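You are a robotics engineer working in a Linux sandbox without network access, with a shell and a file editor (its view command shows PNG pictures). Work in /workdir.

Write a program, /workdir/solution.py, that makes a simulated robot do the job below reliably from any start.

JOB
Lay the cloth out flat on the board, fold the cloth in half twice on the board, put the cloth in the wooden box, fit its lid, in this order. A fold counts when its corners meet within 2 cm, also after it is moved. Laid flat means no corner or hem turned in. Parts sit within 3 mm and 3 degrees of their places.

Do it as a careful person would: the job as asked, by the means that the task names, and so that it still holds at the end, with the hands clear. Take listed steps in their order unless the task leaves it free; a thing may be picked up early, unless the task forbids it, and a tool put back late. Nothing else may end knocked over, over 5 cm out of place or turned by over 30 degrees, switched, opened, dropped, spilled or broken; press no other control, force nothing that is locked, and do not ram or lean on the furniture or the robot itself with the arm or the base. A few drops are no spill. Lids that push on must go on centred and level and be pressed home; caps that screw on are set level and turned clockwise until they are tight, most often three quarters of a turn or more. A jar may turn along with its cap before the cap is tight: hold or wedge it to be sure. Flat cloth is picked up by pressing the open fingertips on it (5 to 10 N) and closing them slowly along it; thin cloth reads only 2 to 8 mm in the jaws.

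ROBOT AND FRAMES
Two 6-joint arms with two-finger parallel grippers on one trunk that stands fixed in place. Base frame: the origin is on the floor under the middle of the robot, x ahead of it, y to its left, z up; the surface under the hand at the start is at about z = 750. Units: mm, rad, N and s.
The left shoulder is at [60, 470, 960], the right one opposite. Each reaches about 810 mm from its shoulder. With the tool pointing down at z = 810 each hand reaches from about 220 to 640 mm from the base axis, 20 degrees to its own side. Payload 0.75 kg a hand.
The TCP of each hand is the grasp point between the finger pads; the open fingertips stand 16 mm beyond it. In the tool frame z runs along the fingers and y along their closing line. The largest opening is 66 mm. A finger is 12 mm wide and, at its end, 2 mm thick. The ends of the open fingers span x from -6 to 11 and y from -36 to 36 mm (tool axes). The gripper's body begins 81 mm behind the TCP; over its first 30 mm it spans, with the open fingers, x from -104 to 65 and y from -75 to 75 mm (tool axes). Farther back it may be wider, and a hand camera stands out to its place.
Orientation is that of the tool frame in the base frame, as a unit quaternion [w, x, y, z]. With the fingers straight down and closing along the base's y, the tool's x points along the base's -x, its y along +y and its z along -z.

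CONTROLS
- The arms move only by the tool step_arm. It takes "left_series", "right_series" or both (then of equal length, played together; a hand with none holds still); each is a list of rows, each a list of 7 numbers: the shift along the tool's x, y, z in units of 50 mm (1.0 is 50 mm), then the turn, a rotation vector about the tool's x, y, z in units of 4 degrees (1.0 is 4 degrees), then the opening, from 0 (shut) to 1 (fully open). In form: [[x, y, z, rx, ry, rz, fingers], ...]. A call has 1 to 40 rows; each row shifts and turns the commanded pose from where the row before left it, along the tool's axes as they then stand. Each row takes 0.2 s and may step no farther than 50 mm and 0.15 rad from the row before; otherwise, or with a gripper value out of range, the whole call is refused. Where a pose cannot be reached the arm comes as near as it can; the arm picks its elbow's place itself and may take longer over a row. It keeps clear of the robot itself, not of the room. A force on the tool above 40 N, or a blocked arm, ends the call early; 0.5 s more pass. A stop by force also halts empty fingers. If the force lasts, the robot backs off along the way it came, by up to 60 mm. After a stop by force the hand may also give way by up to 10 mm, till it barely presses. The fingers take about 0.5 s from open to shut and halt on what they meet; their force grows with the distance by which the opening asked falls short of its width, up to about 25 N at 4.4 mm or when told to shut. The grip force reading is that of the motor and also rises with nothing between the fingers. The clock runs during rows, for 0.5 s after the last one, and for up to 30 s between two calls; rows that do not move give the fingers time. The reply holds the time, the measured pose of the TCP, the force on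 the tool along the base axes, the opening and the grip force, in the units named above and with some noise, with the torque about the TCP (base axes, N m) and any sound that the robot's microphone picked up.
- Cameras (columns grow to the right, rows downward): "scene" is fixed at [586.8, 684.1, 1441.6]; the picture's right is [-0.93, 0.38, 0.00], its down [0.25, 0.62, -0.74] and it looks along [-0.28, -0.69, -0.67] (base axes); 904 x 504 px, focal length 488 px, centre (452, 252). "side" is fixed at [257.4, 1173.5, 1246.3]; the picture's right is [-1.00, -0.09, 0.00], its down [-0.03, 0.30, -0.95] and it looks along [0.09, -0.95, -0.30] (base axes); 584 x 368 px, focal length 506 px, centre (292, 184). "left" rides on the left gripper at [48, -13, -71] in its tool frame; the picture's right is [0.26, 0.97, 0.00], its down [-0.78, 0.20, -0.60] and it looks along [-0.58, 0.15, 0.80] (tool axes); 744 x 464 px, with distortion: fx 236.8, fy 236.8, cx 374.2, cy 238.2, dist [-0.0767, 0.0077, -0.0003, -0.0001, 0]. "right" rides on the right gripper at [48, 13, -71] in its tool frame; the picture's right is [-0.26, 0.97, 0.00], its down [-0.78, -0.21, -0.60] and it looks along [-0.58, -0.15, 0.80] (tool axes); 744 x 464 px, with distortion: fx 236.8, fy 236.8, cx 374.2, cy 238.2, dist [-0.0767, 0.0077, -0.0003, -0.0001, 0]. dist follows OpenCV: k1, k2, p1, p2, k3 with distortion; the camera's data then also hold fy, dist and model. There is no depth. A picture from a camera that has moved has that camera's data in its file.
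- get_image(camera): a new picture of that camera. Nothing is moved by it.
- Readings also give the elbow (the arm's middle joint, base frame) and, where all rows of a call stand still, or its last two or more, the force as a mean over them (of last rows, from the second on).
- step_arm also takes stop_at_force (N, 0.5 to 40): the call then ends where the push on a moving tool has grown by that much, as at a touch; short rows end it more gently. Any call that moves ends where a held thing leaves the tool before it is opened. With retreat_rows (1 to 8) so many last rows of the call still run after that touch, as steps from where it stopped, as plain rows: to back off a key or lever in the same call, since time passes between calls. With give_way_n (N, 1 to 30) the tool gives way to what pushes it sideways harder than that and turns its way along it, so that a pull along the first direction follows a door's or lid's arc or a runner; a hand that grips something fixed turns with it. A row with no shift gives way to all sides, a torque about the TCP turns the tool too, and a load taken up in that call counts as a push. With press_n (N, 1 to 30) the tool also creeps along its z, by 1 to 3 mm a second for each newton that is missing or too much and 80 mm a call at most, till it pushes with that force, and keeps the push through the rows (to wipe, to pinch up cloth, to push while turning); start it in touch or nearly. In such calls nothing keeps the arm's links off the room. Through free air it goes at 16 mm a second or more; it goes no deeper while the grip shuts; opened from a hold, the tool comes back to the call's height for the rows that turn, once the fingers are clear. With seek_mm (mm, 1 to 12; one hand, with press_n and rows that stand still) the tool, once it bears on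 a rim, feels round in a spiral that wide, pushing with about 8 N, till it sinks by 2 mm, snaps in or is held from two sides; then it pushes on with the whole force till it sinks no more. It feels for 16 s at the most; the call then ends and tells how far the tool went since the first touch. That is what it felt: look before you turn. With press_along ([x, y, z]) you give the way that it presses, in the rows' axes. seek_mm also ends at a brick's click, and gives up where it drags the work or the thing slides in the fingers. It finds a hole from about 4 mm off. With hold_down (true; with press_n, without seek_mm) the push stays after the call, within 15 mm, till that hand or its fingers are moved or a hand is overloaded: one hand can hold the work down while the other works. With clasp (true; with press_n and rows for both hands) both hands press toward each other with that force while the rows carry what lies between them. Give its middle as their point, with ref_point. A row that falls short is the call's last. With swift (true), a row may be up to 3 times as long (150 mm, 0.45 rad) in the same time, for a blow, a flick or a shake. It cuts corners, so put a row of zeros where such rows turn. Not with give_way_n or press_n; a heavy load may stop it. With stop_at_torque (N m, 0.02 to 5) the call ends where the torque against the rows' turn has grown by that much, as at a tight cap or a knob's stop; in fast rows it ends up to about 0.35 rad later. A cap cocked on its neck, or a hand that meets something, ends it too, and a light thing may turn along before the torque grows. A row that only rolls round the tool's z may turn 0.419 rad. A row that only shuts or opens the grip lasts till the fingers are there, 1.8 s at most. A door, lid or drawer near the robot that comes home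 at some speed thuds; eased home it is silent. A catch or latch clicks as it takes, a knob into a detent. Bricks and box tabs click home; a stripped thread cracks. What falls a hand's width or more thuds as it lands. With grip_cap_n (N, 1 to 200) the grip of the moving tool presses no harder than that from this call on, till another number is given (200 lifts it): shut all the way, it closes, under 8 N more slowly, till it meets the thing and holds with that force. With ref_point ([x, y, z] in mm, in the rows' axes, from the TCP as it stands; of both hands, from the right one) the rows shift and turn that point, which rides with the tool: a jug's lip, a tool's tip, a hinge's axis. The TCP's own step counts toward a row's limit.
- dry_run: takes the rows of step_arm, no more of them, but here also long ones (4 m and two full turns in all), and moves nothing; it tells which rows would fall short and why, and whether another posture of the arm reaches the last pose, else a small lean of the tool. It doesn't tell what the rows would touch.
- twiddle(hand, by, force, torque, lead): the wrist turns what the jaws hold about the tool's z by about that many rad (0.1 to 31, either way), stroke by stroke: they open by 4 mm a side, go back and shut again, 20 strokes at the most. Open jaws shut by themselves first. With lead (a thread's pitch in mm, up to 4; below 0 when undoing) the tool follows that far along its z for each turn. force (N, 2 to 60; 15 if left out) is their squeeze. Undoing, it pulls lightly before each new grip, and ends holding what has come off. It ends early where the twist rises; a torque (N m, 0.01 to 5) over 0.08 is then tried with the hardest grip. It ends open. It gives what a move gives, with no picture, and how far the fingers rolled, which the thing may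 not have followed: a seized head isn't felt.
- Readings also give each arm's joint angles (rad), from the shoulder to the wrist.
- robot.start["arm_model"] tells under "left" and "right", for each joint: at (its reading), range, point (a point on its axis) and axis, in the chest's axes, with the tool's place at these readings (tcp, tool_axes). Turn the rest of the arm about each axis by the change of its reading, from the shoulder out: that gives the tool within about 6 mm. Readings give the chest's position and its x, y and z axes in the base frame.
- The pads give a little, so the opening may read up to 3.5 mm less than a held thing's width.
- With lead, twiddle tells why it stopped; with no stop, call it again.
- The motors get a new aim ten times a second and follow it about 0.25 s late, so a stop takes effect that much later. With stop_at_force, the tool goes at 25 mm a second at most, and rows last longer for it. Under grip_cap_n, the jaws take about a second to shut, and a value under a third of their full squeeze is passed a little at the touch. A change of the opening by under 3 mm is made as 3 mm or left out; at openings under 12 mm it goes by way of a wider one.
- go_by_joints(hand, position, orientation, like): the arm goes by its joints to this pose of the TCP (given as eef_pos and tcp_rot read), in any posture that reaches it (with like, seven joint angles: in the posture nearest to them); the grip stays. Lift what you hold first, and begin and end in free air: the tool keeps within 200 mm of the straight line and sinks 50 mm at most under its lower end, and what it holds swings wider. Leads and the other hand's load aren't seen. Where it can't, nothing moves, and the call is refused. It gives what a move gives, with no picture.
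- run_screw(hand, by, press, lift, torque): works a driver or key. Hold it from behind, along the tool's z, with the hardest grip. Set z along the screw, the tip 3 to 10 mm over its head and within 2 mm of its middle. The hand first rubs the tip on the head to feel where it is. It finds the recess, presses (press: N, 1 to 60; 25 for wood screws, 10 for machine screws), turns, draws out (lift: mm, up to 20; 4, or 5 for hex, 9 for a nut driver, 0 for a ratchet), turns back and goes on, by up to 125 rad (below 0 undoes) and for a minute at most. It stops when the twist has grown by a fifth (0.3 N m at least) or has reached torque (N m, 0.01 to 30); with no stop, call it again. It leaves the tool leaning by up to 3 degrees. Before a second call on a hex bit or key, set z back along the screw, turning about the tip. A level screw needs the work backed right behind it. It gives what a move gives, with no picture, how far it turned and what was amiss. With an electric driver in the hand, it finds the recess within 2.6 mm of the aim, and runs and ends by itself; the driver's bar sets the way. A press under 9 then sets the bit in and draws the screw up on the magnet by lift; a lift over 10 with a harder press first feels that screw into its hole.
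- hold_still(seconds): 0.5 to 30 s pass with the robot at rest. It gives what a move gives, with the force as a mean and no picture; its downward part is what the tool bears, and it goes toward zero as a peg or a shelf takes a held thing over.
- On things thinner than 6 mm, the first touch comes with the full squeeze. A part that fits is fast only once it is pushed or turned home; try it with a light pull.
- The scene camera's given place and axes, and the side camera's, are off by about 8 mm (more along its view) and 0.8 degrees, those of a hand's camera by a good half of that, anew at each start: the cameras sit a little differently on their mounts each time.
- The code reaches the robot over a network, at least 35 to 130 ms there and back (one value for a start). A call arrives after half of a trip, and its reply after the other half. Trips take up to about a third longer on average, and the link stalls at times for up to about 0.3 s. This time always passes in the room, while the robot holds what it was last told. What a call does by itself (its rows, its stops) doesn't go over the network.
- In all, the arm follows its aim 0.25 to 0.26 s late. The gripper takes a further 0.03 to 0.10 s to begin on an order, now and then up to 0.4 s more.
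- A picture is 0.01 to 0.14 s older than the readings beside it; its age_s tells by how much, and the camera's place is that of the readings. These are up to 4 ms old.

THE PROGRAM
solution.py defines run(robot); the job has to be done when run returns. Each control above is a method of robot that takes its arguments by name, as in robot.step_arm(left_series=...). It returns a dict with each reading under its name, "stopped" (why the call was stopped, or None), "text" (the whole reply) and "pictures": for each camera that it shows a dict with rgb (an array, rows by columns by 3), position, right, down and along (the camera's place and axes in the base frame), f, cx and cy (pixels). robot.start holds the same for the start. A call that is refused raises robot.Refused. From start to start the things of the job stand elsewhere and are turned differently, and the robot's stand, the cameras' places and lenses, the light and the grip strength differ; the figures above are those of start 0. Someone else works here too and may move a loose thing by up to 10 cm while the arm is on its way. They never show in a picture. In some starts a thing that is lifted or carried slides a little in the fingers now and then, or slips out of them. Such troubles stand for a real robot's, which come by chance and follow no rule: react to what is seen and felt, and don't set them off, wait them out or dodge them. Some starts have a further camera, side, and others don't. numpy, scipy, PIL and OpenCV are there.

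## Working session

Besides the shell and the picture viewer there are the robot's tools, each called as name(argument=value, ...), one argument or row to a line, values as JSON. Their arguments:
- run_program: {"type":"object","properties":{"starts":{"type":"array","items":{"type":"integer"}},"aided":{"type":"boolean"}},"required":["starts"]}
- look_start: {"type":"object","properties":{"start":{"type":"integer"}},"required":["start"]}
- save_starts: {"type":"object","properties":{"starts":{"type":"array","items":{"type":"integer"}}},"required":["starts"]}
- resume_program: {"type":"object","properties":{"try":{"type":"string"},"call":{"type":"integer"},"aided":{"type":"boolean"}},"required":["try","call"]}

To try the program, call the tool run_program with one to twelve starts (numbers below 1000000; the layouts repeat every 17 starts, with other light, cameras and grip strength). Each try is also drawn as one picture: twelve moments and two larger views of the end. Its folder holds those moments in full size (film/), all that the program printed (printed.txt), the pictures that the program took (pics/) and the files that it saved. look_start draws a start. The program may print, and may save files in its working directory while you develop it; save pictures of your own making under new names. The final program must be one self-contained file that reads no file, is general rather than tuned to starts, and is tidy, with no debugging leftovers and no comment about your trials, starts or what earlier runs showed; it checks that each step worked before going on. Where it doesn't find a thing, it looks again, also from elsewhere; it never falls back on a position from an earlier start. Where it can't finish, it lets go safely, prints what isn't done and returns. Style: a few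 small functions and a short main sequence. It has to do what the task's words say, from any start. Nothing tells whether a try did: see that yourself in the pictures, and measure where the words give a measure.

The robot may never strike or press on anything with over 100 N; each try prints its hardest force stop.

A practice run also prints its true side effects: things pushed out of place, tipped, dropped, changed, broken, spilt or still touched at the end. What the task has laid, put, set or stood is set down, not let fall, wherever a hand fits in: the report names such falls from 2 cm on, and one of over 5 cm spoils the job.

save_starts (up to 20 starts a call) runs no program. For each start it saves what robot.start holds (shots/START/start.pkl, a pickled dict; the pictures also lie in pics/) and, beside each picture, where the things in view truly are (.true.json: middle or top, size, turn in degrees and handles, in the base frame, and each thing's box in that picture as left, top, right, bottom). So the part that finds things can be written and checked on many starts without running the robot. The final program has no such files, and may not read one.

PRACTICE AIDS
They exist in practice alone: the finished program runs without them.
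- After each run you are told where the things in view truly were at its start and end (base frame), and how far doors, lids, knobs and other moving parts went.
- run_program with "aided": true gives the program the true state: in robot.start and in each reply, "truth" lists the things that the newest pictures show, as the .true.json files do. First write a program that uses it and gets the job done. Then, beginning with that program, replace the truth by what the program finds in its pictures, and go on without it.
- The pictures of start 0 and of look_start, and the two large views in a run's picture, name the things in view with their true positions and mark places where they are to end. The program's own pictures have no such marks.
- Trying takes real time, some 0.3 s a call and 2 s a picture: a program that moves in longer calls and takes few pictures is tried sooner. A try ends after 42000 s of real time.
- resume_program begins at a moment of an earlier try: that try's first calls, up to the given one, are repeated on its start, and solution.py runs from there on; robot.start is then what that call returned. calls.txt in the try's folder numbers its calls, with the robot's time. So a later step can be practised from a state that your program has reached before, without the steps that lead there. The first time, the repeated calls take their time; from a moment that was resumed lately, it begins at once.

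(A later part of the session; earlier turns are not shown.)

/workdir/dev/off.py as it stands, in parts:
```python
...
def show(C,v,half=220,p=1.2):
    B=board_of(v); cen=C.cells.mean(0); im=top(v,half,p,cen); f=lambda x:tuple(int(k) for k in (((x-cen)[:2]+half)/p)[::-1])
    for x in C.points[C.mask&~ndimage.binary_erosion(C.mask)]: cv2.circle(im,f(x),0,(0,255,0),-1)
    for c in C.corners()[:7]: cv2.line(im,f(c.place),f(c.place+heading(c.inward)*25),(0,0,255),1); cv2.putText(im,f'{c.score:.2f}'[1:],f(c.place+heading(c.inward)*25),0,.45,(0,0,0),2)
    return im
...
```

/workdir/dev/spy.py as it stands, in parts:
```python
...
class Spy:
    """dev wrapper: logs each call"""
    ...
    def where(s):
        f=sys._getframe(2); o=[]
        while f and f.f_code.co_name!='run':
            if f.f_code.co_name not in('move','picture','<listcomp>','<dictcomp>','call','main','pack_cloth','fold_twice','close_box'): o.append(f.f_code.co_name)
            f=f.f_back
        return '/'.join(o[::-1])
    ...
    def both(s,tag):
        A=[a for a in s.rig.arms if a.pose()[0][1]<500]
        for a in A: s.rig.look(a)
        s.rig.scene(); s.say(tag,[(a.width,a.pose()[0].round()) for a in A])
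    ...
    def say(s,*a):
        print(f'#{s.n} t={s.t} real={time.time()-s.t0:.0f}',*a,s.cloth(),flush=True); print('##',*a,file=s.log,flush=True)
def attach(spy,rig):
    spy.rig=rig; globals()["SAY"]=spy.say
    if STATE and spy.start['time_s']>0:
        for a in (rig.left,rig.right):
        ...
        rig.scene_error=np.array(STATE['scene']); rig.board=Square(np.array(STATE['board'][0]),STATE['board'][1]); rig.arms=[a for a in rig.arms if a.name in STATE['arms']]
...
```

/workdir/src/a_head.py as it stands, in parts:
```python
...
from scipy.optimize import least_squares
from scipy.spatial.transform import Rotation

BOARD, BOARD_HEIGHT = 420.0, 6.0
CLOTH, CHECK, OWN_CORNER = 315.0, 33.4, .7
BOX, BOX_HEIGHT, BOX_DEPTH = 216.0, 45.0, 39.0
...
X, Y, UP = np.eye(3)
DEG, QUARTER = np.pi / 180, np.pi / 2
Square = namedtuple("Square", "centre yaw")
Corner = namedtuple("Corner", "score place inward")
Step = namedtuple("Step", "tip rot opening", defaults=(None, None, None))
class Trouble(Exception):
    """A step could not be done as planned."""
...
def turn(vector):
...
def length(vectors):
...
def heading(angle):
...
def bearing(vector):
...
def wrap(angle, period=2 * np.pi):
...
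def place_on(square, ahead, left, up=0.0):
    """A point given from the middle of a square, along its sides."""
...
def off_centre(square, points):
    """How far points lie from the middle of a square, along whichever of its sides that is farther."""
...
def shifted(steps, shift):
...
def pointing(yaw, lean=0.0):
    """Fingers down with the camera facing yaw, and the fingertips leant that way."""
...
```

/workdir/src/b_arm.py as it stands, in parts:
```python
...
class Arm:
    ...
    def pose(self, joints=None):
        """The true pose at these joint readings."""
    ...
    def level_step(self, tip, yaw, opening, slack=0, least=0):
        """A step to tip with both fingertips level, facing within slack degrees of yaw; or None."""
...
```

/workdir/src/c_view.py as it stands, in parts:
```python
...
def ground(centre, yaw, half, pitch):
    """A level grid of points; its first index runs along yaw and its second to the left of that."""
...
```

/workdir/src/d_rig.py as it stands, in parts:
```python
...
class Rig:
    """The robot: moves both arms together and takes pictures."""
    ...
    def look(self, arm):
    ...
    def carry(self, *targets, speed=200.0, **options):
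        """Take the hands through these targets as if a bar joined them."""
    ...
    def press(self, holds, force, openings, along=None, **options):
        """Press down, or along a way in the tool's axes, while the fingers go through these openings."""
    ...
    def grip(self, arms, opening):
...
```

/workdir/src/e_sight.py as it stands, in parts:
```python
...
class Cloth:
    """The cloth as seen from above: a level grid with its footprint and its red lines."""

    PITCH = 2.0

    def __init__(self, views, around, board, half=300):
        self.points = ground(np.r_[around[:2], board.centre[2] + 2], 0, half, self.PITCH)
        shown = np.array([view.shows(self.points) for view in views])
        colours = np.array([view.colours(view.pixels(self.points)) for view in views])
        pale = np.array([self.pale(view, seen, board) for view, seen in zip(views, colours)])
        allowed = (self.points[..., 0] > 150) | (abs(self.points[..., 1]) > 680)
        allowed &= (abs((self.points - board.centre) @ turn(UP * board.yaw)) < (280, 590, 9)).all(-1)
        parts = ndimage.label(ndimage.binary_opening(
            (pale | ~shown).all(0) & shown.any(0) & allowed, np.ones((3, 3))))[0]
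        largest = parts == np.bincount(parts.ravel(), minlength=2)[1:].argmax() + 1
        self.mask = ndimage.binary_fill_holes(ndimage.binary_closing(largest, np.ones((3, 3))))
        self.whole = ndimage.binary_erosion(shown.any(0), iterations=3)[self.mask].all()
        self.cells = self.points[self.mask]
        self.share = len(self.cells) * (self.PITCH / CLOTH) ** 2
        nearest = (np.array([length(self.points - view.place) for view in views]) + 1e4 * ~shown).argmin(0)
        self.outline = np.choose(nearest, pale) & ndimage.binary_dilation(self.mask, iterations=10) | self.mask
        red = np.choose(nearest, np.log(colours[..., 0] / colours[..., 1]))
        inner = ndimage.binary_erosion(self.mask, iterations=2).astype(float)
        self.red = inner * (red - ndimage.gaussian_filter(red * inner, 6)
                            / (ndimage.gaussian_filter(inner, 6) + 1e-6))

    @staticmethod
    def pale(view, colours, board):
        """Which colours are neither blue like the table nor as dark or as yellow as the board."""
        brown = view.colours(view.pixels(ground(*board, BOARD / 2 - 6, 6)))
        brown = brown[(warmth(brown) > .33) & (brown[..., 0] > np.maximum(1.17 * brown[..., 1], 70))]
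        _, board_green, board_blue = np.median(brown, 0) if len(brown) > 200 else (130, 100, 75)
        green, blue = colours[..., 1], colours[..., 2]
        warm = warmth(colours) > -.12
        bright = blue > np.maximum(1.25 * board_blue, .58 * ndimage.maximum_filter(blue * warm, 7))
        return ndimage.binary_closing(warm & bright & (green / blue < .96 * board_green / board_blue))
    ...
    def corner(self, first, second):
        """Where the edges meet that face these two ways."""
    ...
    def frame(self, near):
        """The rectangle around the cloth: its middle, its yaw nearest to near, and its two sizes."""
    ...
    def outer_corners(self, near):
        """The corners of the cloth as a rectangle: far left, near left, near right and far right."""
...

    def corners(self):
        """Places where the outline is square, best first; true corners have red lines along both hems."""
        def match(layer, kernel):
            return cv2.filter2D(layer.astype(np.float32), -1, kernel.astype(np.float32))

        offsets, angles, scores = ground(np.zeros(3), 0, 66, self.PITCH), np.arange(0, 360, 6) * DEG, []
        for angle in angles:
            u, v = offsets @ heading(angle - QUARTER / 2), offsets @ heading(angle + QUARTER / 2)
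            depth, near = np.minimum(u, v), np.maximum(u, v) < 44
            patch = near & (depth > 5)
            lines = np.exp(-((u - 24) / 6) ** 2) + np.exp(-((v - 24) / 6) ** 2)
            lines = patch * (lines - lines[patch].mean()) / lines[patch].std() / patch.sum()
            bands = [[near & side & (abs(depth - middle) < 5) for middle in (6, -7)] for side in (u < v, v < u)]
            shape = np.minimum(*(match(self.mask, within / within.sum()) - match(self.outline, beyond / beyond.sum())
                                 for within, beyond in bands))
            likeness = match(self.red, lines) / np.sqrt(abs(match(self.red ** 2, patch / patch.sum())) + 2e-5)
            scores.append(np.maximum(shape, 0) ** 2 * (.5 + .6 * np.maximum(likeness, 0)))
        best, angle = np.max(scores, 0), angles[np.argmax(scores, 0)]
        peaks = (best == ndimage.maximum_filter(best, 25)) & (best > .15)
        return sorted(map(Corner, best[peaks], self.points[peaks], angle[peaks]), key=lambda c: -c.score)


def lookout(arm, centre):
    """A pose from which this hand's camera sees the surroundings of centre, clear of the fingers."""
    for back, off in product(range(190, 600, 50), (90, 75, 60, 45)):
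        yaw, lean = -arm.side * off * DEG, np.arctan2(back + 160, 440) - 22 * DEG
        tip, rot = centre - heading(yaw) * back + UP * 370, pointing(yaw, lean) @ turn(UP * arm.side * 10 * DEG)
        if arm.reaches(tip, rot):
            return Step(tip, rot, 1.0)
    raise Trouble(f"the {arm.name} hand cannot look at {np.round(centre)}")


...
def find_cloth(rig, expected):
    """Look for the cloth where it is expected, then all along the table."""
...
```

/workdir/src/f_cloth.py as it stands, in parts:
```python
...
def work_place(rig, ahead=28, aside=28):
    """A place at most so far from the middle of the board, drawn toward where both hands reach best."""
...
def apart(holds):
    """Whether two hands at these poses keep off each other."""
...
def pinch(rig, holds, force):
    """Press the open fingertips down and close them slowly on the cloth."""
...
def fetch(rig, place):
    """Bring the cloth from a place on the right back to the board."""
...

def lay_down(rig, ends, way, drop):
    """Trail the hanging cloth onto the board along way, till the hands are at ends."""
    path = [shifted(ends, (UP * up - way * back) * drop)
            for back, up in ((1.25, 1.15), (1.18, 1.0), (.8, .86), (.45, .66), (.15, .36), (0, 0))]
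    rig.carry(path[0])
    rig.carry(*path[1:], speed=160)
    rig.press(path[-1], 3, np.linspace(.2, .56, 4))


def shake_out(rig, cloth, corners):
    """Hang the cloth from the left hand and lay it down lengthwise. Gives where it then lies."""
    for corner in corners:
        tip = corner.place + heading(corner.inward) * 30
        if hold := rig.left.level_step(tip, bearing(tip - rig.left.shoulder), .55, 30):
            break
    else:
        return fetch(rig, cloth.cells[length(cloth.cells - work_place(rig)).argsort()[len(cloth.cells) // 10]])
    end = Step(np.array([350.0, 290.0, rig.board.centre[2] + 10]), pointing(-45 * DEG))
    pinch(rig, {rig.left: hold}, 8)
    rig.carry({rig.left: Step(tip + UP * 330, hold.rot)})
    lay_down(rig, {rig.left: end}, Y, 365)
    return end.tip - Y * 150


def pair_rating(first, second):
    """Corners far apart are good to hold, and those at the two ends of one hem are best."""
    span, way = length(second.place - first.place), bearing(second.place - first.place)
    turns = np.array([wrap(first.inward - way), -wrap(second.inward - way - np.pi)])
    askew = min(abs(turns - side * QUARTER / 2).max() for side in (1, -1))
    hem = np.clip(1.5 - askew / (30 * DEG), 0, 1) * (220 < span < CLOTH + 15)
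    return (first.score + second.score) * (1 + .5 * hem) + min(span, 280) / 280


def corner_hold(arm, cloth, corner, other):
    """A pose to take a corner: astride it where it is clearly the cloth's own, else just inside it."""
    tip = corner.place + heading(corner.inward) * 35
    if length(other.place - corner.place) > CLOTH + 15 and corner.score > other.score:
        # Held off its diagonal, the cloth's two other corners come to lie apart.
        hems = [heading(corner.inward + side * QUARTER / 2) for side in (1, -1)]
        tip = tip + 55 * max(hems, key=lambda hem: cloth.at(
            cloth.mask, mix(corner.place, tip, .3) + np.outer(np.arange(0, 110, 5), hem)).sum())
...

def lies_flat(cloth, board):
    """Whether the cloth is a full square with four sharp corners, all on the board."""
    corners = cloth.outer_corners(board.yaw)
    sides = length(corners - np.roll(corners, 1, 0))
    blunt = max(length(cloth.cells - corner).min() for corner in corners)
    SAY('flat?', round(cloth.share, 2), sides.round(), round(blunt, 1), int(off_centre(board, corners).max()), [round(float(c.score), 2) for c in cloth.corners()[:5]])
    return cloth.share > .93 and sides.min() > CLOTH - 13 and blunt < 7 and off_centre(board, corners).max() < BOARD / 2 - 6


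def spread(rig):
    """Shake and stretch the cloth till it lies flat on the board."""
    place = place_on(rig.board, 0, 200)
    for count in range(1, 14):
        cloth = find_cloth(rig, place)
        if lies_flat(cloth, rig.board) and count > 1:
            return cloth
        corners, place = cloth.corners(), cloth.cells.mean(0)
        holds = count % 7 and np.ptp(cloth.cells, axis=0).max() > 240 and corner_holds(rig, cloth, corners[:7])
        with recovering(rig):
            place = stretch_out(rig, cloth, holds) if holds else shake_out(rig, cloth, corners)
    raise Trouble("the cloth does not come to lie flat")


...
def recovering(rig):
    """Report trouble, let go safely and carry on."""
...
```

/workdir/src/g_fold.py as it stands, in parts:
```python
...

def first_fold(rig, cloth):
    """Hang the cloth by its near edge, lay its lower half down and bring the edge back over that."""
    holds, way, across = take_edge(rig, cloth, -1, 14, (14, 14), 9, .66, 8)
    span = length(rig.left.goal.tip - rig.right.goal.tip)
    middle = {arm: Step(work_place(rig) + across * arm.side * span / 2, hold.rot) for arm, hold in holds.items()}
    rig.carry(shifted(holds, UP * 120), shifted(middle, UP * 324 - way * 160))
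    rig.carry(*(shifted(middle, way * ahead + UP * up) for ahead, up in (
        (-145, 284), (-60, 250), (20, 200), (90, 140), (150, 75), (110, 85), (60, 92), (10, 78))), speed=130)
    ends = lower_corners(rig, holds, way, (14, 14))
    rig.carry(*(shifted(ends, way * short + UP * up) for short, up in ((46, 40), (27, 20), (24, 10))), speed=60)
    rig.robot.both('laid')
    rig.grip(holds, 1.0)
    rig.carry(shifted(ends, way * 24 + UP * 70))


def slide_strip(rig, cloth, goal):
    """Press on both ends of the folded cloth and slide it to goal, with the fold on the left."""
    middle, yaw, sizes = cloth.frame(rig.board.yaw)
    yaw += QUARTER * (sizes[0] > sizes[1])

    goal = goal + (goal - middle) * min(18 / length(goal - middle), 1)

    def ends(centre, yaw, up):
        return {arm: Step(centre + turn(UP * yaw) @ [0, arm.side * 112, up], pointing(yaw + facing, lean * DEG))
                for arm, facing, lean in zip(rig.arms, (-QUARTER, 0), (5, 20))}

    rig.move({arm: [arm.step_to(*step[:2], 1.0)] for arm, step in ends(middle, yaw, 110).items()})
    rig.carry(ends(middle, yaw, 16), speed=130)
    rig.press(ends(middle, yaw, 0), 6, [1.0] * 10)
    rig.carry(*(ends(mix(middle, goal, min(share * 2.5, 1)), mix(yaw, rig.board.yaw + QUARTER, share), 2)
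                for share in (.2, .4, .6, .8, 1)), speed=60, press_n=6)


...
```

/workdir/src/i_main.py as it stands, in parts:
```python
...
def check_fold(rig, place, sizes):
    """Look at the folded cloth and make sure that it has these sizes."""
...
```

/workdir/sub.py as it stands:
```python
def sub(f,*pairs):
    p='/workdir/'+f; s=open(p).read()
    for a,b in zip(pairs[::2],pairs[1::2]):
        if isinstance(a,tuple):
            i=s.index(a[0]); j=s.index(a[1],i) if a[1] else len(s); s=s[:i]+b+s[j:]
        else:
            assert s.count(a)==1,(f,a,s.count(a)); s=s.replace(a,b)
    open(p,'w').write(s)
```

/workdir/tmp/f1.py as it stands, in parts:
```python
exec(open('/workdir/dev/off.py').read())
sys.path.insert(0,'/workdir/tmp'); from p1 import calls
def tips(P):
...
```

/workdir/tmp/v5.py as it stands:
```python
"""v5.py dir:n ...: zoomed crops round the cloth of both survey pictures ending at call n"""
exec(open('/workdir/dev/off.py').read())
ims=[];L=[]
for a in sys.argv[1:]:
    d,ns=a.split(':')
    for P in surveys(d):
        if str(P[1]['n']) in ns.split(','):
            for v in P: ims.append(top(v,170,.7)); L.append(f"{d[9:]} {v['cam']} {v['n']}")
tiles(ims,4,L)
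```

```bash
cd /workdir
cat > dev/e21.py <<'E'
def run(robot):
    spy=Spy(robot); rig=attach(spy,Rig(spy))
    try:
        rig.grip(rig.arms,1.0)
        cloth=find_cloth(rig,rig.board.centre); C=cloth.outer_corners(rig.board.yaw); yaw=cloth.frame(rig.board.yaw)[1]; spy.say(C)
        holds={a:a.level_step(c+heading(yaw-a.side*135*DEG)*21,yaw-a.side*135*DEG,1.0,20) for a,c in zip(rig.arms,(C[0],C[3]))}
        pinch(rig,holds,7); spy.both('pinched'); place=work_place(rig)
        hang=lambda span:{a:Step(place+Y*a.side*span/2+UP*320,pointing(-a.side*QUARTER,12*DEG)) for a in holds}
        gap=lambda:round(length(rig.left.pose()[0]-rig.right.pose()[0]),1)
        rig.carry(shifted(holds,UP*150),hang(200))
        for f in (3,4):
            rig.press(holds,f,[0.0]*3,along=turn(Y*12*DEG)@X); spy.say('press',f,gap())
        rig.carry(hang(200))
        for span in range(212,340,12):
            rig.carry(hang(span)); print(span,gap(),rig.left.width,rig.right.width)
            if span-gap()>28: break
        spy.both('taut')
    except Exception: import traceback; spy.say(traceback.format_exc()[-700:])
E
./mk.py dev/e21.py 016_start2 127
```

```text
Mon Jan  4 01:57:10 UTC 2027
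```

resume_program(
  try="016_start2",
  call=127,
  aided=true,
)

```text
start 2: the program ran to its end; ended at 275 s after 38 calls; force stops 0; side effects: paste cloth is still touched; picture: runs/046_start2/film.png
truly, at the start (base frame, mm): cloth middle [427.0, 351.0, 755.0], its own corners [[405.0, 417.0, 734.0], [342.0, 364.0, 741.0], [535.0, 308.0, 734.0], [442.0, 409.0, 734.0]], 22% lying open; board top [421.0, -32.0, 739.0], turned -91.0 degrees; cloth box top [324.0, -381.0, 739.0], turned -91.0 degrees; wooden lid middle [600.0, -383.0, 755.0], turned -117.0 degrees; wooden box middle [324.0, -381.0, 755.0], turned -91.0 degrees
truly, at the end (base frame, mm): cloth middle [395.0, -7.0, 918.0], its own corners [[406.0, -169.0, 768.0], [402.0, -166.0, 1056.0], [401.0, 159.0, 1060.0], [398.0, 145.0, 764.0]], 9% lying open; board top [421.0, -32.0, 739.0], turned -91.0 degrees; cloth box top [324.0, -381.0, 739.0], turned -91.0 degrees; wooden lid middle [600.0, -383.0, 755.0], turned -117.0 degrees; wooden box middle [324.0, -381.0, 755.0], turned -91.0 degrees
#135 t=243.0 real=19 [[ 573.1  165.8  739. ]
 [ 261.2  150.9  739. ]
 [ 265.9 -155.   739. ]
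 [ 574.1 -148.3  739. ]] [[270, -159, 740], [573, -147, 741], [570, 165, 740], [261, 153, 742]] open=0.98 top=749.0
#143 t=254.8 real=46 pinched [(1.5, array([560., 150., 733.])), (1.5, array([ 560., -132.,  735.]))] [[270, -159, 740], [569, -140, 740], [567, 156, 741], [261, 154, 742]] open=0.96 top=753.0
#147 t=262.4 real=71 press 3 213.5 [[407, -156, 772], [409, -119, 1056], [408, 113, 1060], [434, 120, 769]] open=0.23 top=1069.0
#148 t=263.6 real=74 press 4 229.5 [[403, -163, 771], [408, -127, 1056], [408, 120, 1060], [430, 132, 769]] open=0.21 top=1070.0
212 214.8 1.5 1.1
224 225.3 1.5 1.1
236 237.1 1.5 1.1
248 250.3 1.5 1.1
260 259.9 1.5 1.1
272 271.7 1.5 1.1
284 282.6 1.5 1.1
296 293.6 1.5 1.1
308 299.3 1.5 1.1
320 304.1 1.5 1.1
332 307.1 1.5 1.1
#165 t=274.8 real=108 taut [(1.5, array([ 401.,  150., 1055.])), (1.1, array([ 402., -157., 1057.]))] [[405, -170, 768], [402, -166, 1056], [401, 159, 1060], [398, 145, 764]] open=0.09 top=1068.0
```

```bash
cd /workdir && ./lg 046_start2 147 148;  ./lg 046_start2 156 162; python tmp/v3.py 046_start2 141 165
```

```text
147 press t=262.4 
 l [408.5 103. 1055. ] e=[-1.4 6.4 -2. ] F=[10.5, -9.8, 4.9] w=1.5 g=27.3
 r [408. -110.5 1057.1] e=[-1.9 -7. 0.1] F=[9.3, 9.3, 5.6] w=1.1 g=27.7
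## press 3 213.5
148 press t=263.6 
 l [408.2 110.9 1055.7] e=[-0.4 7.9 0.6] F=[9.5, -9.1, 4.4] w=1.5 g=28.2
 r [408. -118.6 1056.9] e=[0. -8.1 -0.3] F=[9.8, 8.5, 4.9] w=1.1 g=28.3
## press 4 229.5
156 carry t=270.0 
 l [410.2 126. 1055.9] e=[0.3 -0.5 -1.1] F=[9.7, -8.7, 4.6] w=1.5 g=27.5
 r [410.5 -133.9 1054.9] e=[0.6 -0.4 -2.1] F=[9.5, 8.1, 4.7] w=1.1 g=27.6
157 carry t=270.8 
 l [409.4 131.3 1056.5] e=[-0.5 -1.3 -0.5] F=[9.8, -8.1, 4.5] w=1.5 g=27.0
 r [410.2 -140.4 1056.3] e=[0.3 -0.9 -0.7] F=[9.0, 8.1, 5.0] w=1.1 g=28.2
158 carry t=271.6 
 l [409.4 137.6 1056.6] e=[-0.5 -0.9 -0.4] F=[8.4, -8.4, 4.2] w=1.5 g=27.0
 r [409.2 -145. 1055.7] e=[-0.7 0.5 -1.3] F=[9.2, 8.1, 3.7] w=1.1 g=28.2
159 carry t=272.4 
 l [409. 143.4 1055.4] e=[-0.9 -1.2 -1.6] F=[6.3, -6.6, 2.2] w=1.5 g=27.4
 r [409.2 -150.2 1055.5] e=[-0.7 1.2 -1.5] F=[9.4, 7.8, 4.3] w=1.1 g=28.1
160 carry t=273.2 
 l [406.7 146. 1055.6] e=[-3.2 -4.5 -1.4] F=[8.8, -9.6, 2.6] w=1.5 g=28.3
 r [407.4 -153.4 1056.2] e=[-2.6 4.1 -0.8] F=[9.3, 9.1, 4.5] w=1.1 g=27.8
161 carry t=274.0 
 l [405. 148.9 1055.4] e=[-4.9 -7.6 -1.6] F=[9.5, -10.7, 3.5] w=1.5 g=27.2
 r [405.1 -155.1 1055.8] e=[-4.8 8.3 -1.2] F=[8.9, 10.8, 4.3] w=1.1 g=27.8
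162 carry t=274.8 
 l [401. 150.3 1055.5] e=[-9. -12.3 -1.5] F=[8.2, -12.5, 4.2] w=1.5 g=27.3
 r [401.6 -156.8 1056.7] e=[-8.3 12.7 -0.3] F=[9.1, 13.3, 4.9] w=1.1 g=27.9
```

View /workdir/tmp/a.png

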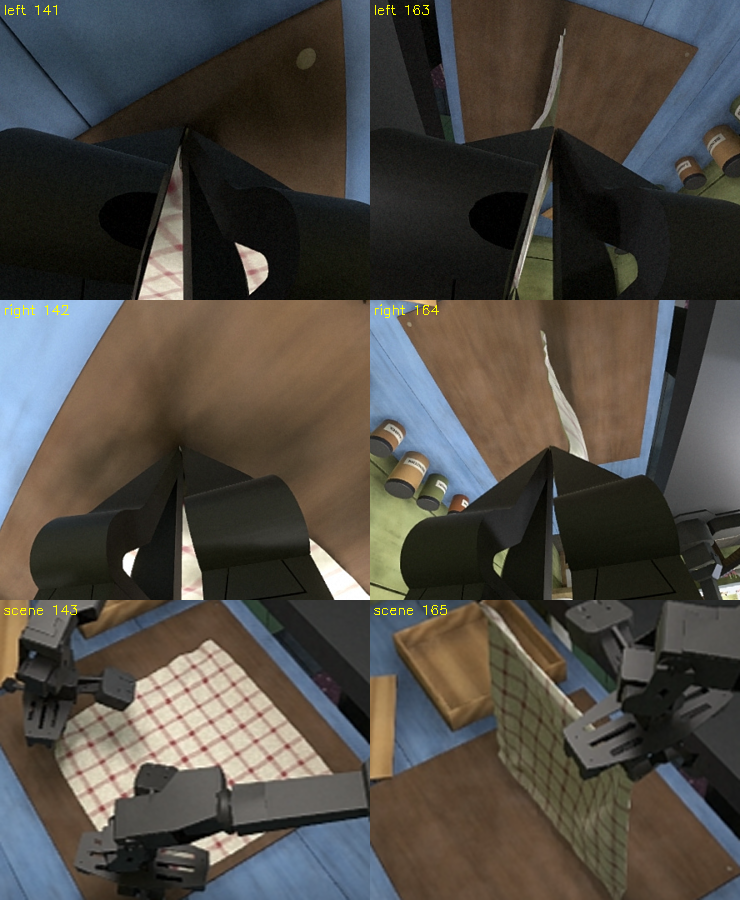

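```bash
cd /workdir && cp src/e_sight.py dev/old_esight.py && cp src/f_cloth.py dev/old_fcloth2.py && cp src/g_fold.py dev/old_gfold2.py && python - <<'E'
from sub import sub
sub('src/a_head.py','CLOTH, CHECK, OWN_CORNER = 315.0, 33.4, .7','CLOTH, CHECK, BITE = 315.0, 33.4, 21.0',
'Corner = namedtuple("Corner", "score place inward")','Corner = namedtuple("Corner", "place inward chance", defaults=(1.0,))')
sub('src/e_sight.py',('        nearest = (np.array','    @staticmethod\n    def pale'),'''        self.raised = pale.any(0) & ~pale.all(0) & shown.all(0)

''',('    def corners(self):','def lookout'),'''    def tips(self):
        """The tips of the outline, likeliest first. The cloth's own corners are sharp, low and far out."""
        def around(layer, radius):
            disc = length(ground(np.zeros(3), 0, radius, self.PITCH)) < radius
            return cv2.filter2D(layer.astype(float), -1, disc / disc.sum())

        blunt = np.where(self.mask, around(self.mask, 30), 1)
        odds = 6.7 - 26 * blunt - 6 * around(self.raised, 36) + length(self.points - self.cells.mean(0)) / 65
        peaks = (odds == ndimage.maximum_filter(odds, 25)) & (blunt < .45)
        return sorted((Corner(place, bearing(self.cells[length(self.cells - place) < 45].mean(0) - place), chance)
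                       for place, chance in zip(self.points[peaks], expit(odds[peaks]))), key=lambda tip: -tip.chance)


''')
sub('src/a_head.py','from scipy.spatial.transform import Rotation\n','from scipy.spatial.transform import Rotation\nfrom scipy.special import expit\n')
sub('src/f_cloth.py',('def lay_down','def lies_flat'),'''def lay_down(rig, ends, way, drop):
    """Trail the hanging cloth onto the board along way, till the hands are at ends, and let go."""
    path = [shifted(ends, (UP * up - way * back) * drop) for back, up in (
        (1.2, 1.1), (1.18, 1.0), (.97, .88), (.54, .54), (.28, .18), (.17, .04), (0, 0))]
    rig.carry(path[0])
    rig.carry(*path[1:], speed=160)
    rig.grip(ends, 1.0)


def corner_hold(arm, corner, bite=BITE):
    """A pose with the fingers astride a corner, or as nearly so as the arm reaches; or None."""
    tip = corner.place + heading(corner.inward) * bite
    outward = bearing(tip - arm.shoulder)
    facing = outward + wrap(corner.inward - outward, np.pi)
    return arm.level_step(tip, facing, 1.0, 20) or arm.level_step(tip, facing, .8, 90)


def turned_hold(arm, hold, tip, angle):
    """A level pose at tip, turned from hold by this angle as far as the wrist allows."""
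    yaw = bearing(hold.rot[:, 1]) - QUARTER
    outward = bearing(tip - arm.shoulder)
    yaw = outward + np.clip(wrap(yaw - outward) + wrap(angle), -2.2, 2.2)
    return arm.level_step(tip, yaw, None, 30) or Step(tip, pointing(yaw))


def shake_out(rig, cloth):
    """Hang the cloth from the left hand and lay it down lengthwise. Gives where it then lies."""
    hold = next(filter(None, (corner_hold(rig.left, tip) for tip in cloth.tips())), None)
    if not hold:
        return fetch(rig, cloth.cells[length(cloth.cells - work_place(rig)).argsort()[len(cloth.cells) // 10]])
    end = Step(np.array([370.0, -90.0, rig.board.centre[2] + 10]), pointing(-60 * DEG))
    pinch(rig, {rig.left: hold}, 7)
    rig.carry({rig.left: Step(hold.tip + UP * 330, hold.rot)})
    lay_down(rig, {rig.left: end}, -Y, 410)
    return end.tip + Y * 190


def best_pair(rig, cloth, used):
    """The tips that are likeliest to be the ends of one hem, one for each hand and not both just used."""
    def rating(pair):
        span = length(pair[0].place - pair[1].place)
        again = all(length(used - tip.place).min() < 65 for tip in pair)
        return pair[0].chance * pair[1].chance * np.interp(span, (140, 250, 330, 350), (0, 1, 1, .3)) / (1 + 9 * again)

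    for pair in sorted(filter(rating, combinations(cloth.tips(), 2)), key=rating, reverse=True)[:8]:
        for left, right in sorted(permutations(pair), key=lambda order: order[1].place[1]):
            if left.place[1] > right.place[1] - 80:
                holds = {rig.left: corner_hold(rig.left, left), rig.right: corner_hold(rig.right, right)}
                if all(holds.values()) and apart(holds):
                    return {rig.left: left, rig.right: right}
    return None


def draw_taut(rig, holds, span):
    """Draw the hands apart over the board till the cloth holds them back. Gives its length between them."""
    for span in np.arange(min(span, 260), 440, 18):
        rig.carry({arm: Step(work_place(rig) + Y * arm.side * span / 2 + UP * 330, hold.rot)
                   for arm, hold in holds.items()})
        reached = length(rig.left.pose()[0] - rig.right.pose()[0])
        if reached < span - 12:
            break
    return reached - 13


def stretch_out(rig, cloth, pair):
    """Hang the cloth between both hands, draw it taut and lay it on the board. Gives where it then lies."""
    def ends(span):
        return {arm: turned_hold(arm, hold, work_place(rig) + way * 142 + across * arm.side * span / 2 + UP * 8,
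                                 bearing(-way - across * arm.side) - pair[arm].inward) for arm, hold in holds.items()}

    holds = {arm: corner_hold(arm, tip) for arm, tip in pair.items()}
    left, right = (hold.tip for hold in holds.values())
    way, across, _ = turn(UP * rig.board.yaw).T
    way = way * np.sign(np.cross(left - right, cloth.cells.mean(0) - right)[2])
    pinch(rig, holds, 7)
    rig.carry(shifted(holds, UP * 200))
    span = draw_taut(rig, ends(CLOTH - 25), length(left - right) - 10)
    SAY('span', int(length(left - right)), int(span), [arm.width for arm in holds], [h.opening for h in holds.values()], int(way[0] > 0))
    lay_down(rig, ends(span), way, np.interp(span, (300, 400), (285, 215)))
    return work_place(rig)


''',('    SAY(\'flat?\'','    return cloth.share > .93'),'''    SAY('flat?', round(cloth.share, 2), sides.round(), round(blunt, 1), int(off_centre(board, corners).max()), [round(float(c.chance), 2) for c in cloth.tips()[:5]])
''',('    place = place_on(rig.board, 0, 200)','    raise Trouble("the cloth does not come'),'''    place, used, shares = place_on(rig.board, 0, 300), np.zeros((1, 3)), []
    for _ in range(14):
        cloth = find_cloth(rig, place)
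        if lies_flat(cloth, rig.board):
            return cloth
        shares.append(cloth.share)
        stuck = len(shares) > 4 and max(shares[-3:]) < min(max(shares[:-3]) + .05, .8)
        pair = not stuck and np.ptp(cloth.cells, axis=0).max() > 240 and best_pair(rig, cloth, used)
        place, shares = cloth.cells.mean(0), shares if pair else []
        with recovering(rig):
            place = stretch_out(rig, cloth, pair) if pair else shake_out(rig, cloth)
        used = np.array([arm.goal.tip for arm in rig.arms])
''')
sub('dev/off.py',"for c in C.corners()[:7]","for c in C.tips()[:7]","{c.score:.2f}","{c.chance:.2f}")
sub('src/e_sight.py','''a level grid with its footprint and its red lines."""''','''a level grid with its footprint."""''')
sub('src/g_fold.py',('def first_fold','def slide_strip'),'''def take_corners(rig, cloth, out, force, bite=BITE):
    """Pinch the two far (out 1) or the two near (out -1) corners."""
    way, across, _ = turn(UP * cloth.frame(rig.board.yaw)[1]).T
    holds = {arm: corner_hold(arm, Corner(cloth.corner(way * out, across * arm.side),
                                          bearing(-way * out - across * arm.side)), bite) for arm in rig.arms}
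    pinch(rig, holds, force)
    rig.robot.both('pinched')
    return holds, way, across


def near_corners(rig, way):
    """The near corners of the cloth's lower half, as the cameras of the hands above it see them."""
    parts = {arm: Cloth([rig.look(arm)], arm.goal.tip - way * 130, rig.board, 100) for arm in rig.arms}
    if min(part.share for part in parts.values()) < .015:
        raise Trouble("the lower half of the cloth is not in view")
    return {arm: part.corner(-way, np.cross(UP, way) * arm.side) for arm, part in parts.items()}


def first_fold(rig, cloth):
    """Hang the cloth by its near corners, lay its lower half down and bring the corners back over that."""
    holds, way, across = take_corners(rig, cloth, -1, 7)
    span = length(rig.left.goal.tip - rig.right.goal.tip)
    middle = {arm: Step(work_place(rig) + across * arm.side * span / 2, pointing(bearing(-across * arm.side), 9 * DEG))
              for arm in holds}
    rig.carry(shifted(holds, UP * 120), shifted(middle, UP * 324 - way * 160))
    rig.carry(*(shifted(middle, way * ahead + UP * up) for ahead, up in (
        (-145, 284), (-60, 250), (20, 200), (90, 140), (150, 75), (110, 85), (60, 92), (10, 78))), speed=130)
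    lower = near_corners(rig, way)
    SAY('lower', list(lower.values()))
    ends = {arm: Step(lower[arm] - across * arm.side * 14, hold.rot) for arm, hold in holds.items()}
    rig.carry(*(shifted(ends, way * short + UP * up) for short, up in ((40, 40), (18, 20), (14, 10))), speed=60)
    rig.robot.both('laid')
    rig.grip(holds, 1.0)


''')
E
cat > dev/e22.py <<'E'
def run(robot):
    spy=Spy(robot); rig=attach(spy,Rig(spy))
    try:
        rig.grip(rig.arms,1.0); used=np.zeros((1,3))
        for _ in range(2):
            cloth=find_cloth(rig,rig.board.centre); lies_flat(cloth,rig.board); pair=best_pair(rig,cloth,used); print(pair.values())
            stretch_out(rig,cloth,pair); used=np.array([a.goal.tip for a in rig.arms])
        cloth=find_cloth(rig,rig.board.centre); lies_flat(cloth,rig.board)
        first_fold(rig,cloth); check_fold(rig, work_place(rig), (CLOTH / 2, CLOTH))
    except Exception: import traceback; spy.say(traceback.format_exc()[-700:])
E
./mk.py dev/e22.py 016_start2 127
```

```text
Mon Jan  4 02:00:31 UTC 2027
```

resume_program(
  try="016_start2",
  call=127,
  aided=true,
)

```text
start 2: the program ran to its end; ended at 352 s after 56 calls; force stops 0; side effects: paste cloth is still touched; picture: runs/047_start2/film.png
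truly, at the start (base frame, mm): cloth middle [427.0, 351.0, 755.0], its own corners [[405.0, 417.0, 734.0], [342.0, 364.0, 741.0], [535.0, 308.0, 734.0], [442.0, 409.0, 734.0]], 22% lying open; board top [421.0, -32.0, 739.0], turned -91.0 degrees; cloth box top [324.0, -381.0, 739.0], turned -91.0 degrees; wooden lid middle [600.0, -383.0, 755.0], turned -117.0 degrees; wooden box middle [324.0, -381.0, 755.0], turned -91.0 degrees
truly, at the end (base frame, mm): cloth middle [429.0, -35.0, 768.0], its own corners [[308.0, 86.0, 749.0], [416.0, 123.0, 820.0], [440.0, -180.0, 829.0], [398.0, -161.0, 748.0]], 43% lying open; board top [421.0, -32.0, 739.0], turned -91.0 degrees; wooden lid middle [600.0, -383.0, 755.0], turned -117.0 degrees; wooden box middle [324.0, -381.0, 755.0], turned -91.0 degrees; sage jar middle [782.0, -195.0, 780.0], turned -89.0 degrees; laurel jar middle [793.0, -69.0, 771.0], turned -91.0 degrees; myrrh jar middle [790.0, 216.0, 771.0], turned -111.0 degrees; juniper jar middle [803.0, 114.0, 780.0], turned -103.0 degrees; cassia jar middle [800.0, -283.0, 788.0], turned -110.0 degrees; benzoin jar middle [809.0, 29.0, 788.0], turned -74.0 degrees; clove jar middle [792.0, 311.0, 788.0], turned -96.0 degrees
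#135 t=243.0 real=17 flat? 0.98 [314. 312. 306. 308.] 4.3 200 [0.97, 0.93, 0.92, 0.91] [[270, -159, 740], [573, -147, 741], [570, 165, 740], [261, 153, 742]] open=0.98 top=749.0
dict_values([Corner(place=array([570.6, 166.3, 739. ]), inward=np.float64(-2.2965410016494836), chance=np.float64(0.9290015492315893)), Corner(place=array([262.6, 154.3, 739. ]), inward=np.float64(-0.8499861673880135), chance=np.float64(0.9672394347473602))])
#149 t=269.9 real=80 span 280 275 [1.5, 1.5] [1.0, 1.0] 0 [[409, -197, 804], [410, 109, 783], [398, 134, 1071], [400, -149, 1082]] open=0.12 top=1096.0
#155 t=286.9 real=116 flat? 0.92 [314. 298. 304. 302.] 19.2 164 [0.96, 0.93, 0.89, 0.75] [[566, -184, 740], [554, 128, 740], [265, 125, 740], [256, -159, 740]] open=0.92 top=767.0
dict_values([Corner(place=array([552.6, 126.3, 739. ]), inward=np.float64(-2.3207551144489793), chance=np.float64(0.8929830940284237)), Corner(place=array([254.6, 122.3, 739. ]), inward=np.float64(-0.6420342964972097), chance=np.float64(0.9604361978495607))])
#164 t=309.1 real=170 span 266 249 [2.7, 2.3] [1.0, 1.0] 0 [[416, 128, 802], [406, 133, 1085], [392, -138, 1066], [428, -171, 828]] open=0.12 top=1099.0
#170 t=326.0 real=213 flat? 0.91 [318. 310. 278. 272.] 4.7 189 [0.99, 0.96, 0.9, 0.82, 0.08] [[541, 142, 740], [237, 129, 740], [251, -125, 740], [545, -175, 740]] open=0.91 top=771.0
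#177 t=337.5 real=240 pinched [(1.1, array([253., 118., 735.])), (1.9, array([ 297., -132.,  740.]))] [[544, 136, 740], [253, 116, 740], [271, -178, 753], [530, -180, 740]] open=0.81 top=775.0
#183 t=351.5 real=287 Traceback (most recent call last):
  File "solution.py", line 1127, in run
    first_fold(rig,cloth); check_fold(rig, work_place(rig), (CLOTH / 2, CLOTH))
    ~~~~~~~~~~^^^^^^^^^^^
  File "solution.py", line 831, in first_fold
    lower = near_corners(rig, way)
  File "solution.py", line 818, in near_corners
    raise Trouble("the lower half of the cloth is not in view")
<run_path>.Trouble: the lower half of the cloth is not in view
 [[308, 86, 749], [416, 123, 820], [440, -180, 829], [398, -161, 748]] open=0.43 top=851.0
```

```bash
cd /workdir && python tmp/v5.py 047_start2:155,170; ./lg 047_start2 136 153 c
```

```text
136 stretch_out/pinch t=248.1 
 l [558.1 149.1 851.5] e=[1.4 -1.5 2.5] F=[2.4, -1.1, 1.8] w=66.1 g=0.0
 r [274.1 137.7 847.9] e=[-2.4 -0.8 -1.1] F=[-8.6, -13.1, -0.3] w=65.7 g=0.0
137 stretch_out/pinch t=250.3 
 l [553.1 151.6 742.6] e=[-3.6 1. -3.4] F=[-10.6, 7.9, 1.7] w=66.1 g=0.1
 r [276.8 137.6 746.2] e=[0.3 -0.9 0.2] F=[-6.4, -12.6, 2.2] w=65.7 g=0.1
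138 stretch_out/pinch/press t=252.5 
 l [554.6 149.7 734.2] e=[-2.1 -0.9 -11.8] F=[-14.5, 10.7, 12.4] w=66.1 g=0.1
 r [279.2 143.3 743.4] e=[2.7 4.8 -2.6] F=[-6.2, -13.7, 10.0] w=65.7 g=0.6
 cloth [[270, -159, 740], [573, -147, 741], [571, 163, 740], [260, 155, 742]] open=0.99 top=749.0
139 stretch_out/pinch/press t=256.7 
 l [555.4 149.5 734.5] e=[0.8 -0.2 0.3] F=[-4.3, 4.1, 9.8] w=1.5 g=27.8
 r [284. 148.4 743.9] e=[4.8 5.1 0.5] F=[-2.3, -5.2, 9.4] w=1.5 g=28.0
 cloth [[264, -161, 740], [574, -139, 740], [552, 143, 740], [289, 143, 757]] open=0.9 top=767.0
140 go_by_joints stretch_out/carry/anchor t=257.7 
 l [555. 149.7 733.9] e=[-0.3 0.2 -0.6] F=[11.6, -7.7, 0.0] w=1.5 g=27.9
 cloth [[264, -161, 740], [574, -139, 740], [552, 142, 740], [289, 143, 757]] open=0.9 top=767.0
141 go_by_joints stretch_out/carry/anchor t=258.5 
 r [284. 148.6 744.5] e=[-0. 0.2 0.6] F=[-0.3, -0.4, -0.5] w=1.5 g=27.5
142 stretch_out/carry t=260.7 
 l [552.9 151.4 938.7] e=[-3.8 0.8 -0.3] F=[0.0, -1.1, -3.7] w=1.5 g=28.5
 r [279.1 139. 941.3] e=[2.7 0.5 2.3] F=[0.3, 0.3, -3.2] w=1.5 g=28.1
 cloth [[276, -64, 740], [578, -7, 740], [548, 146, 943], [284, 133, 953]] open=0.52 top=964.0
143 go_by_joints stretch_out/carry/anchor t=261.5 
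 l [553.6 151.6 938.7] e=[0.7 0.2 0.1] F=[2.7, -1.3, -0.5] w=1.5 g=27.9
 cloth [[276, -64, 740], [578, -7, 740], [549, 145, 944], [284, 134, 954]] open=0.52 top=965.0
144 go_by_joints stretch_out/carry/anchor t=262.4 
 r [280.3 138.8 941.4] e=[1.1 -0.2 0.1] F=[2.4, 3.5, -0.2] w=1.5 g=27.7
 cloth [[276, -64, 740], [578, -7, 740], [549, 145, 944], [285, 133, 954]] open=0.53 top=964.0
145 stretch_out/carry t=263.2 
 l [555.7 150.1 939.6] e=[-1. -0.5 0.6] F=[-12.8, 8.6, -3.8] w=1.5 g=27.7
 r [279.2 135.8 938.5] e=[2.8 -2.7 -0.5] F=[10.8, 17.5, 1.6] w=1.5 g=27.6
 cloth [[276, -60, 740], [578, -7, 740], [551, 144, 944], [284, 131, 952]] open=0.51 top=962.0
146 stretch_out/draw_taut/carry t=267.5 
 l [410.2 125.2 1069.4] e=[0.3 -1.3 2.4] F=[-9.3, 9.3, -7.0] w=1.5 g=27.7
 r [410.6 -134.1 1067.1] e=[0.7 -0.6 0.1] F=[-3.4, -3.2, -2.4] w=1.5 g=28.6
 cloth [[412, -194, 807], [389, 106, 786], [407, 119, 1074], [411, -136, 1083]] open=0.15 top=1097.0
147 stretch_out/draw_taut/carry t=268.3 
 l [410.6 134.8 1069.6] e=[0.7 -0.7 2.6] F=[11.0, -12.0, 5.7] w=1.5 g=28.3
 r [410.7 -142.9 1067.5] e=[0.7 -0.4 0.5] F=[-10.5, -7.9, -7.1] w=1.5 g=28.0
 cloth [[416, -193, 806], [406, 112, 786], [407, 128, 1074], [411, -144, 1083]] open=0.13 top=1097.0
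148 stretch_out/draw_taut/carry t=269.1 
 l [407.2 138.5 1068. ] e=[-2.7 -6. 1. ] F=[11.0, -13.8, 5.7] w=1.5 g=27.6
 r [404.6 -145.7 1066.8] e=[-5.3 5.8 -0.2] F=[12.3, 14.2, 7.1] w=1.5 g=28.0
 cloth [[412, -195, 805], [415, 111, 785], [403, 132, 1072], [405, -147, 1082]] open=0.12 top=1097.0
149 stretch_out/draw_taut/carry t=269.9 
 l [401.7 140.5 1066.2] e=[-8.2 -13. -0.8] F=[10.1, -17.8, 5.5] w=1.5 g=27.9
 r [399.9 -147.7 1065.7] e=[-10. 12.8 -1.3] F=[11.6, 17.8, 6.2] w=1.5 g=28.1
 cloth [[409, -197, 804], [410, 109, 783], [398, 134, 1071], [400, -149, 1082]] open=0.12 top=1096.0
## span 280 275 [1.5, 1.5] [1.0, 1.0] 0
150 stretch_out/lay_down/carry t=272.7 
 l [614.2 130. 1059.1] e=[1.2 0.4 0.6] F=[0.5, 0.4, 1.3] w=1.5 g=28.6
 r [604.5 -144.7 1056. ] e=[-2.2 0.9 -2.5] F=[15.6, 9.0, 5.4] w=1.5 g=28.2
 cloth [[635, -205, 799], [624, 104, 779], [611, 124, 1064], [599, -151, 1069]] open=0.11 top=1090.0
151 stretch_out/lay_down/carry t=278.7 
 l [270.6 136.5 746.5] e=[-0.5 -0.9 1.5] F=[4.2, -6.9, -4.0] w=1.1 g=27.8
 r [263.5 -137.4 746.9] e=[-1.4 0.4 1.9] F=[4.3, 5.6, -3.3] w=1.5 g=27.9
 cloth [[565, -185, 740], [554, 128, 740], [270, 127, 751], [267, -137, 761]] open=0.9 top=776.0
152 stretch_out/lay_down/grip t=280.3 
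 l [270.3 136.6 746.9] e=[-0.8 -0.7 1.9] F=[3.7, -6.1, -4.5] w=66.1 g=0.0
 r [263.7 -137.1 746.9] e=[-1.1 0.8 1.9] F=[-0.4, -2.1, 0.2] w=66.1 g=0.1
 cloth [[566, -184, 740], [554, 128, 740], [265, 125, 740], [256, -159, 740]] open=0.92 top=767.0
153 find_cloth/survey t=286.9 
 l [420.9 159.6 1107.7] e=[0.3 1.3 0.7] F=[-5.2, 3.6, -2.5] w=66.1 g=0.1
 r [419.5 -222.9 1106.1] e=[-1.1 -1.1 -0.9] F=[-0.1, 0.3, -4.5] w=66.1 g=0.0
```

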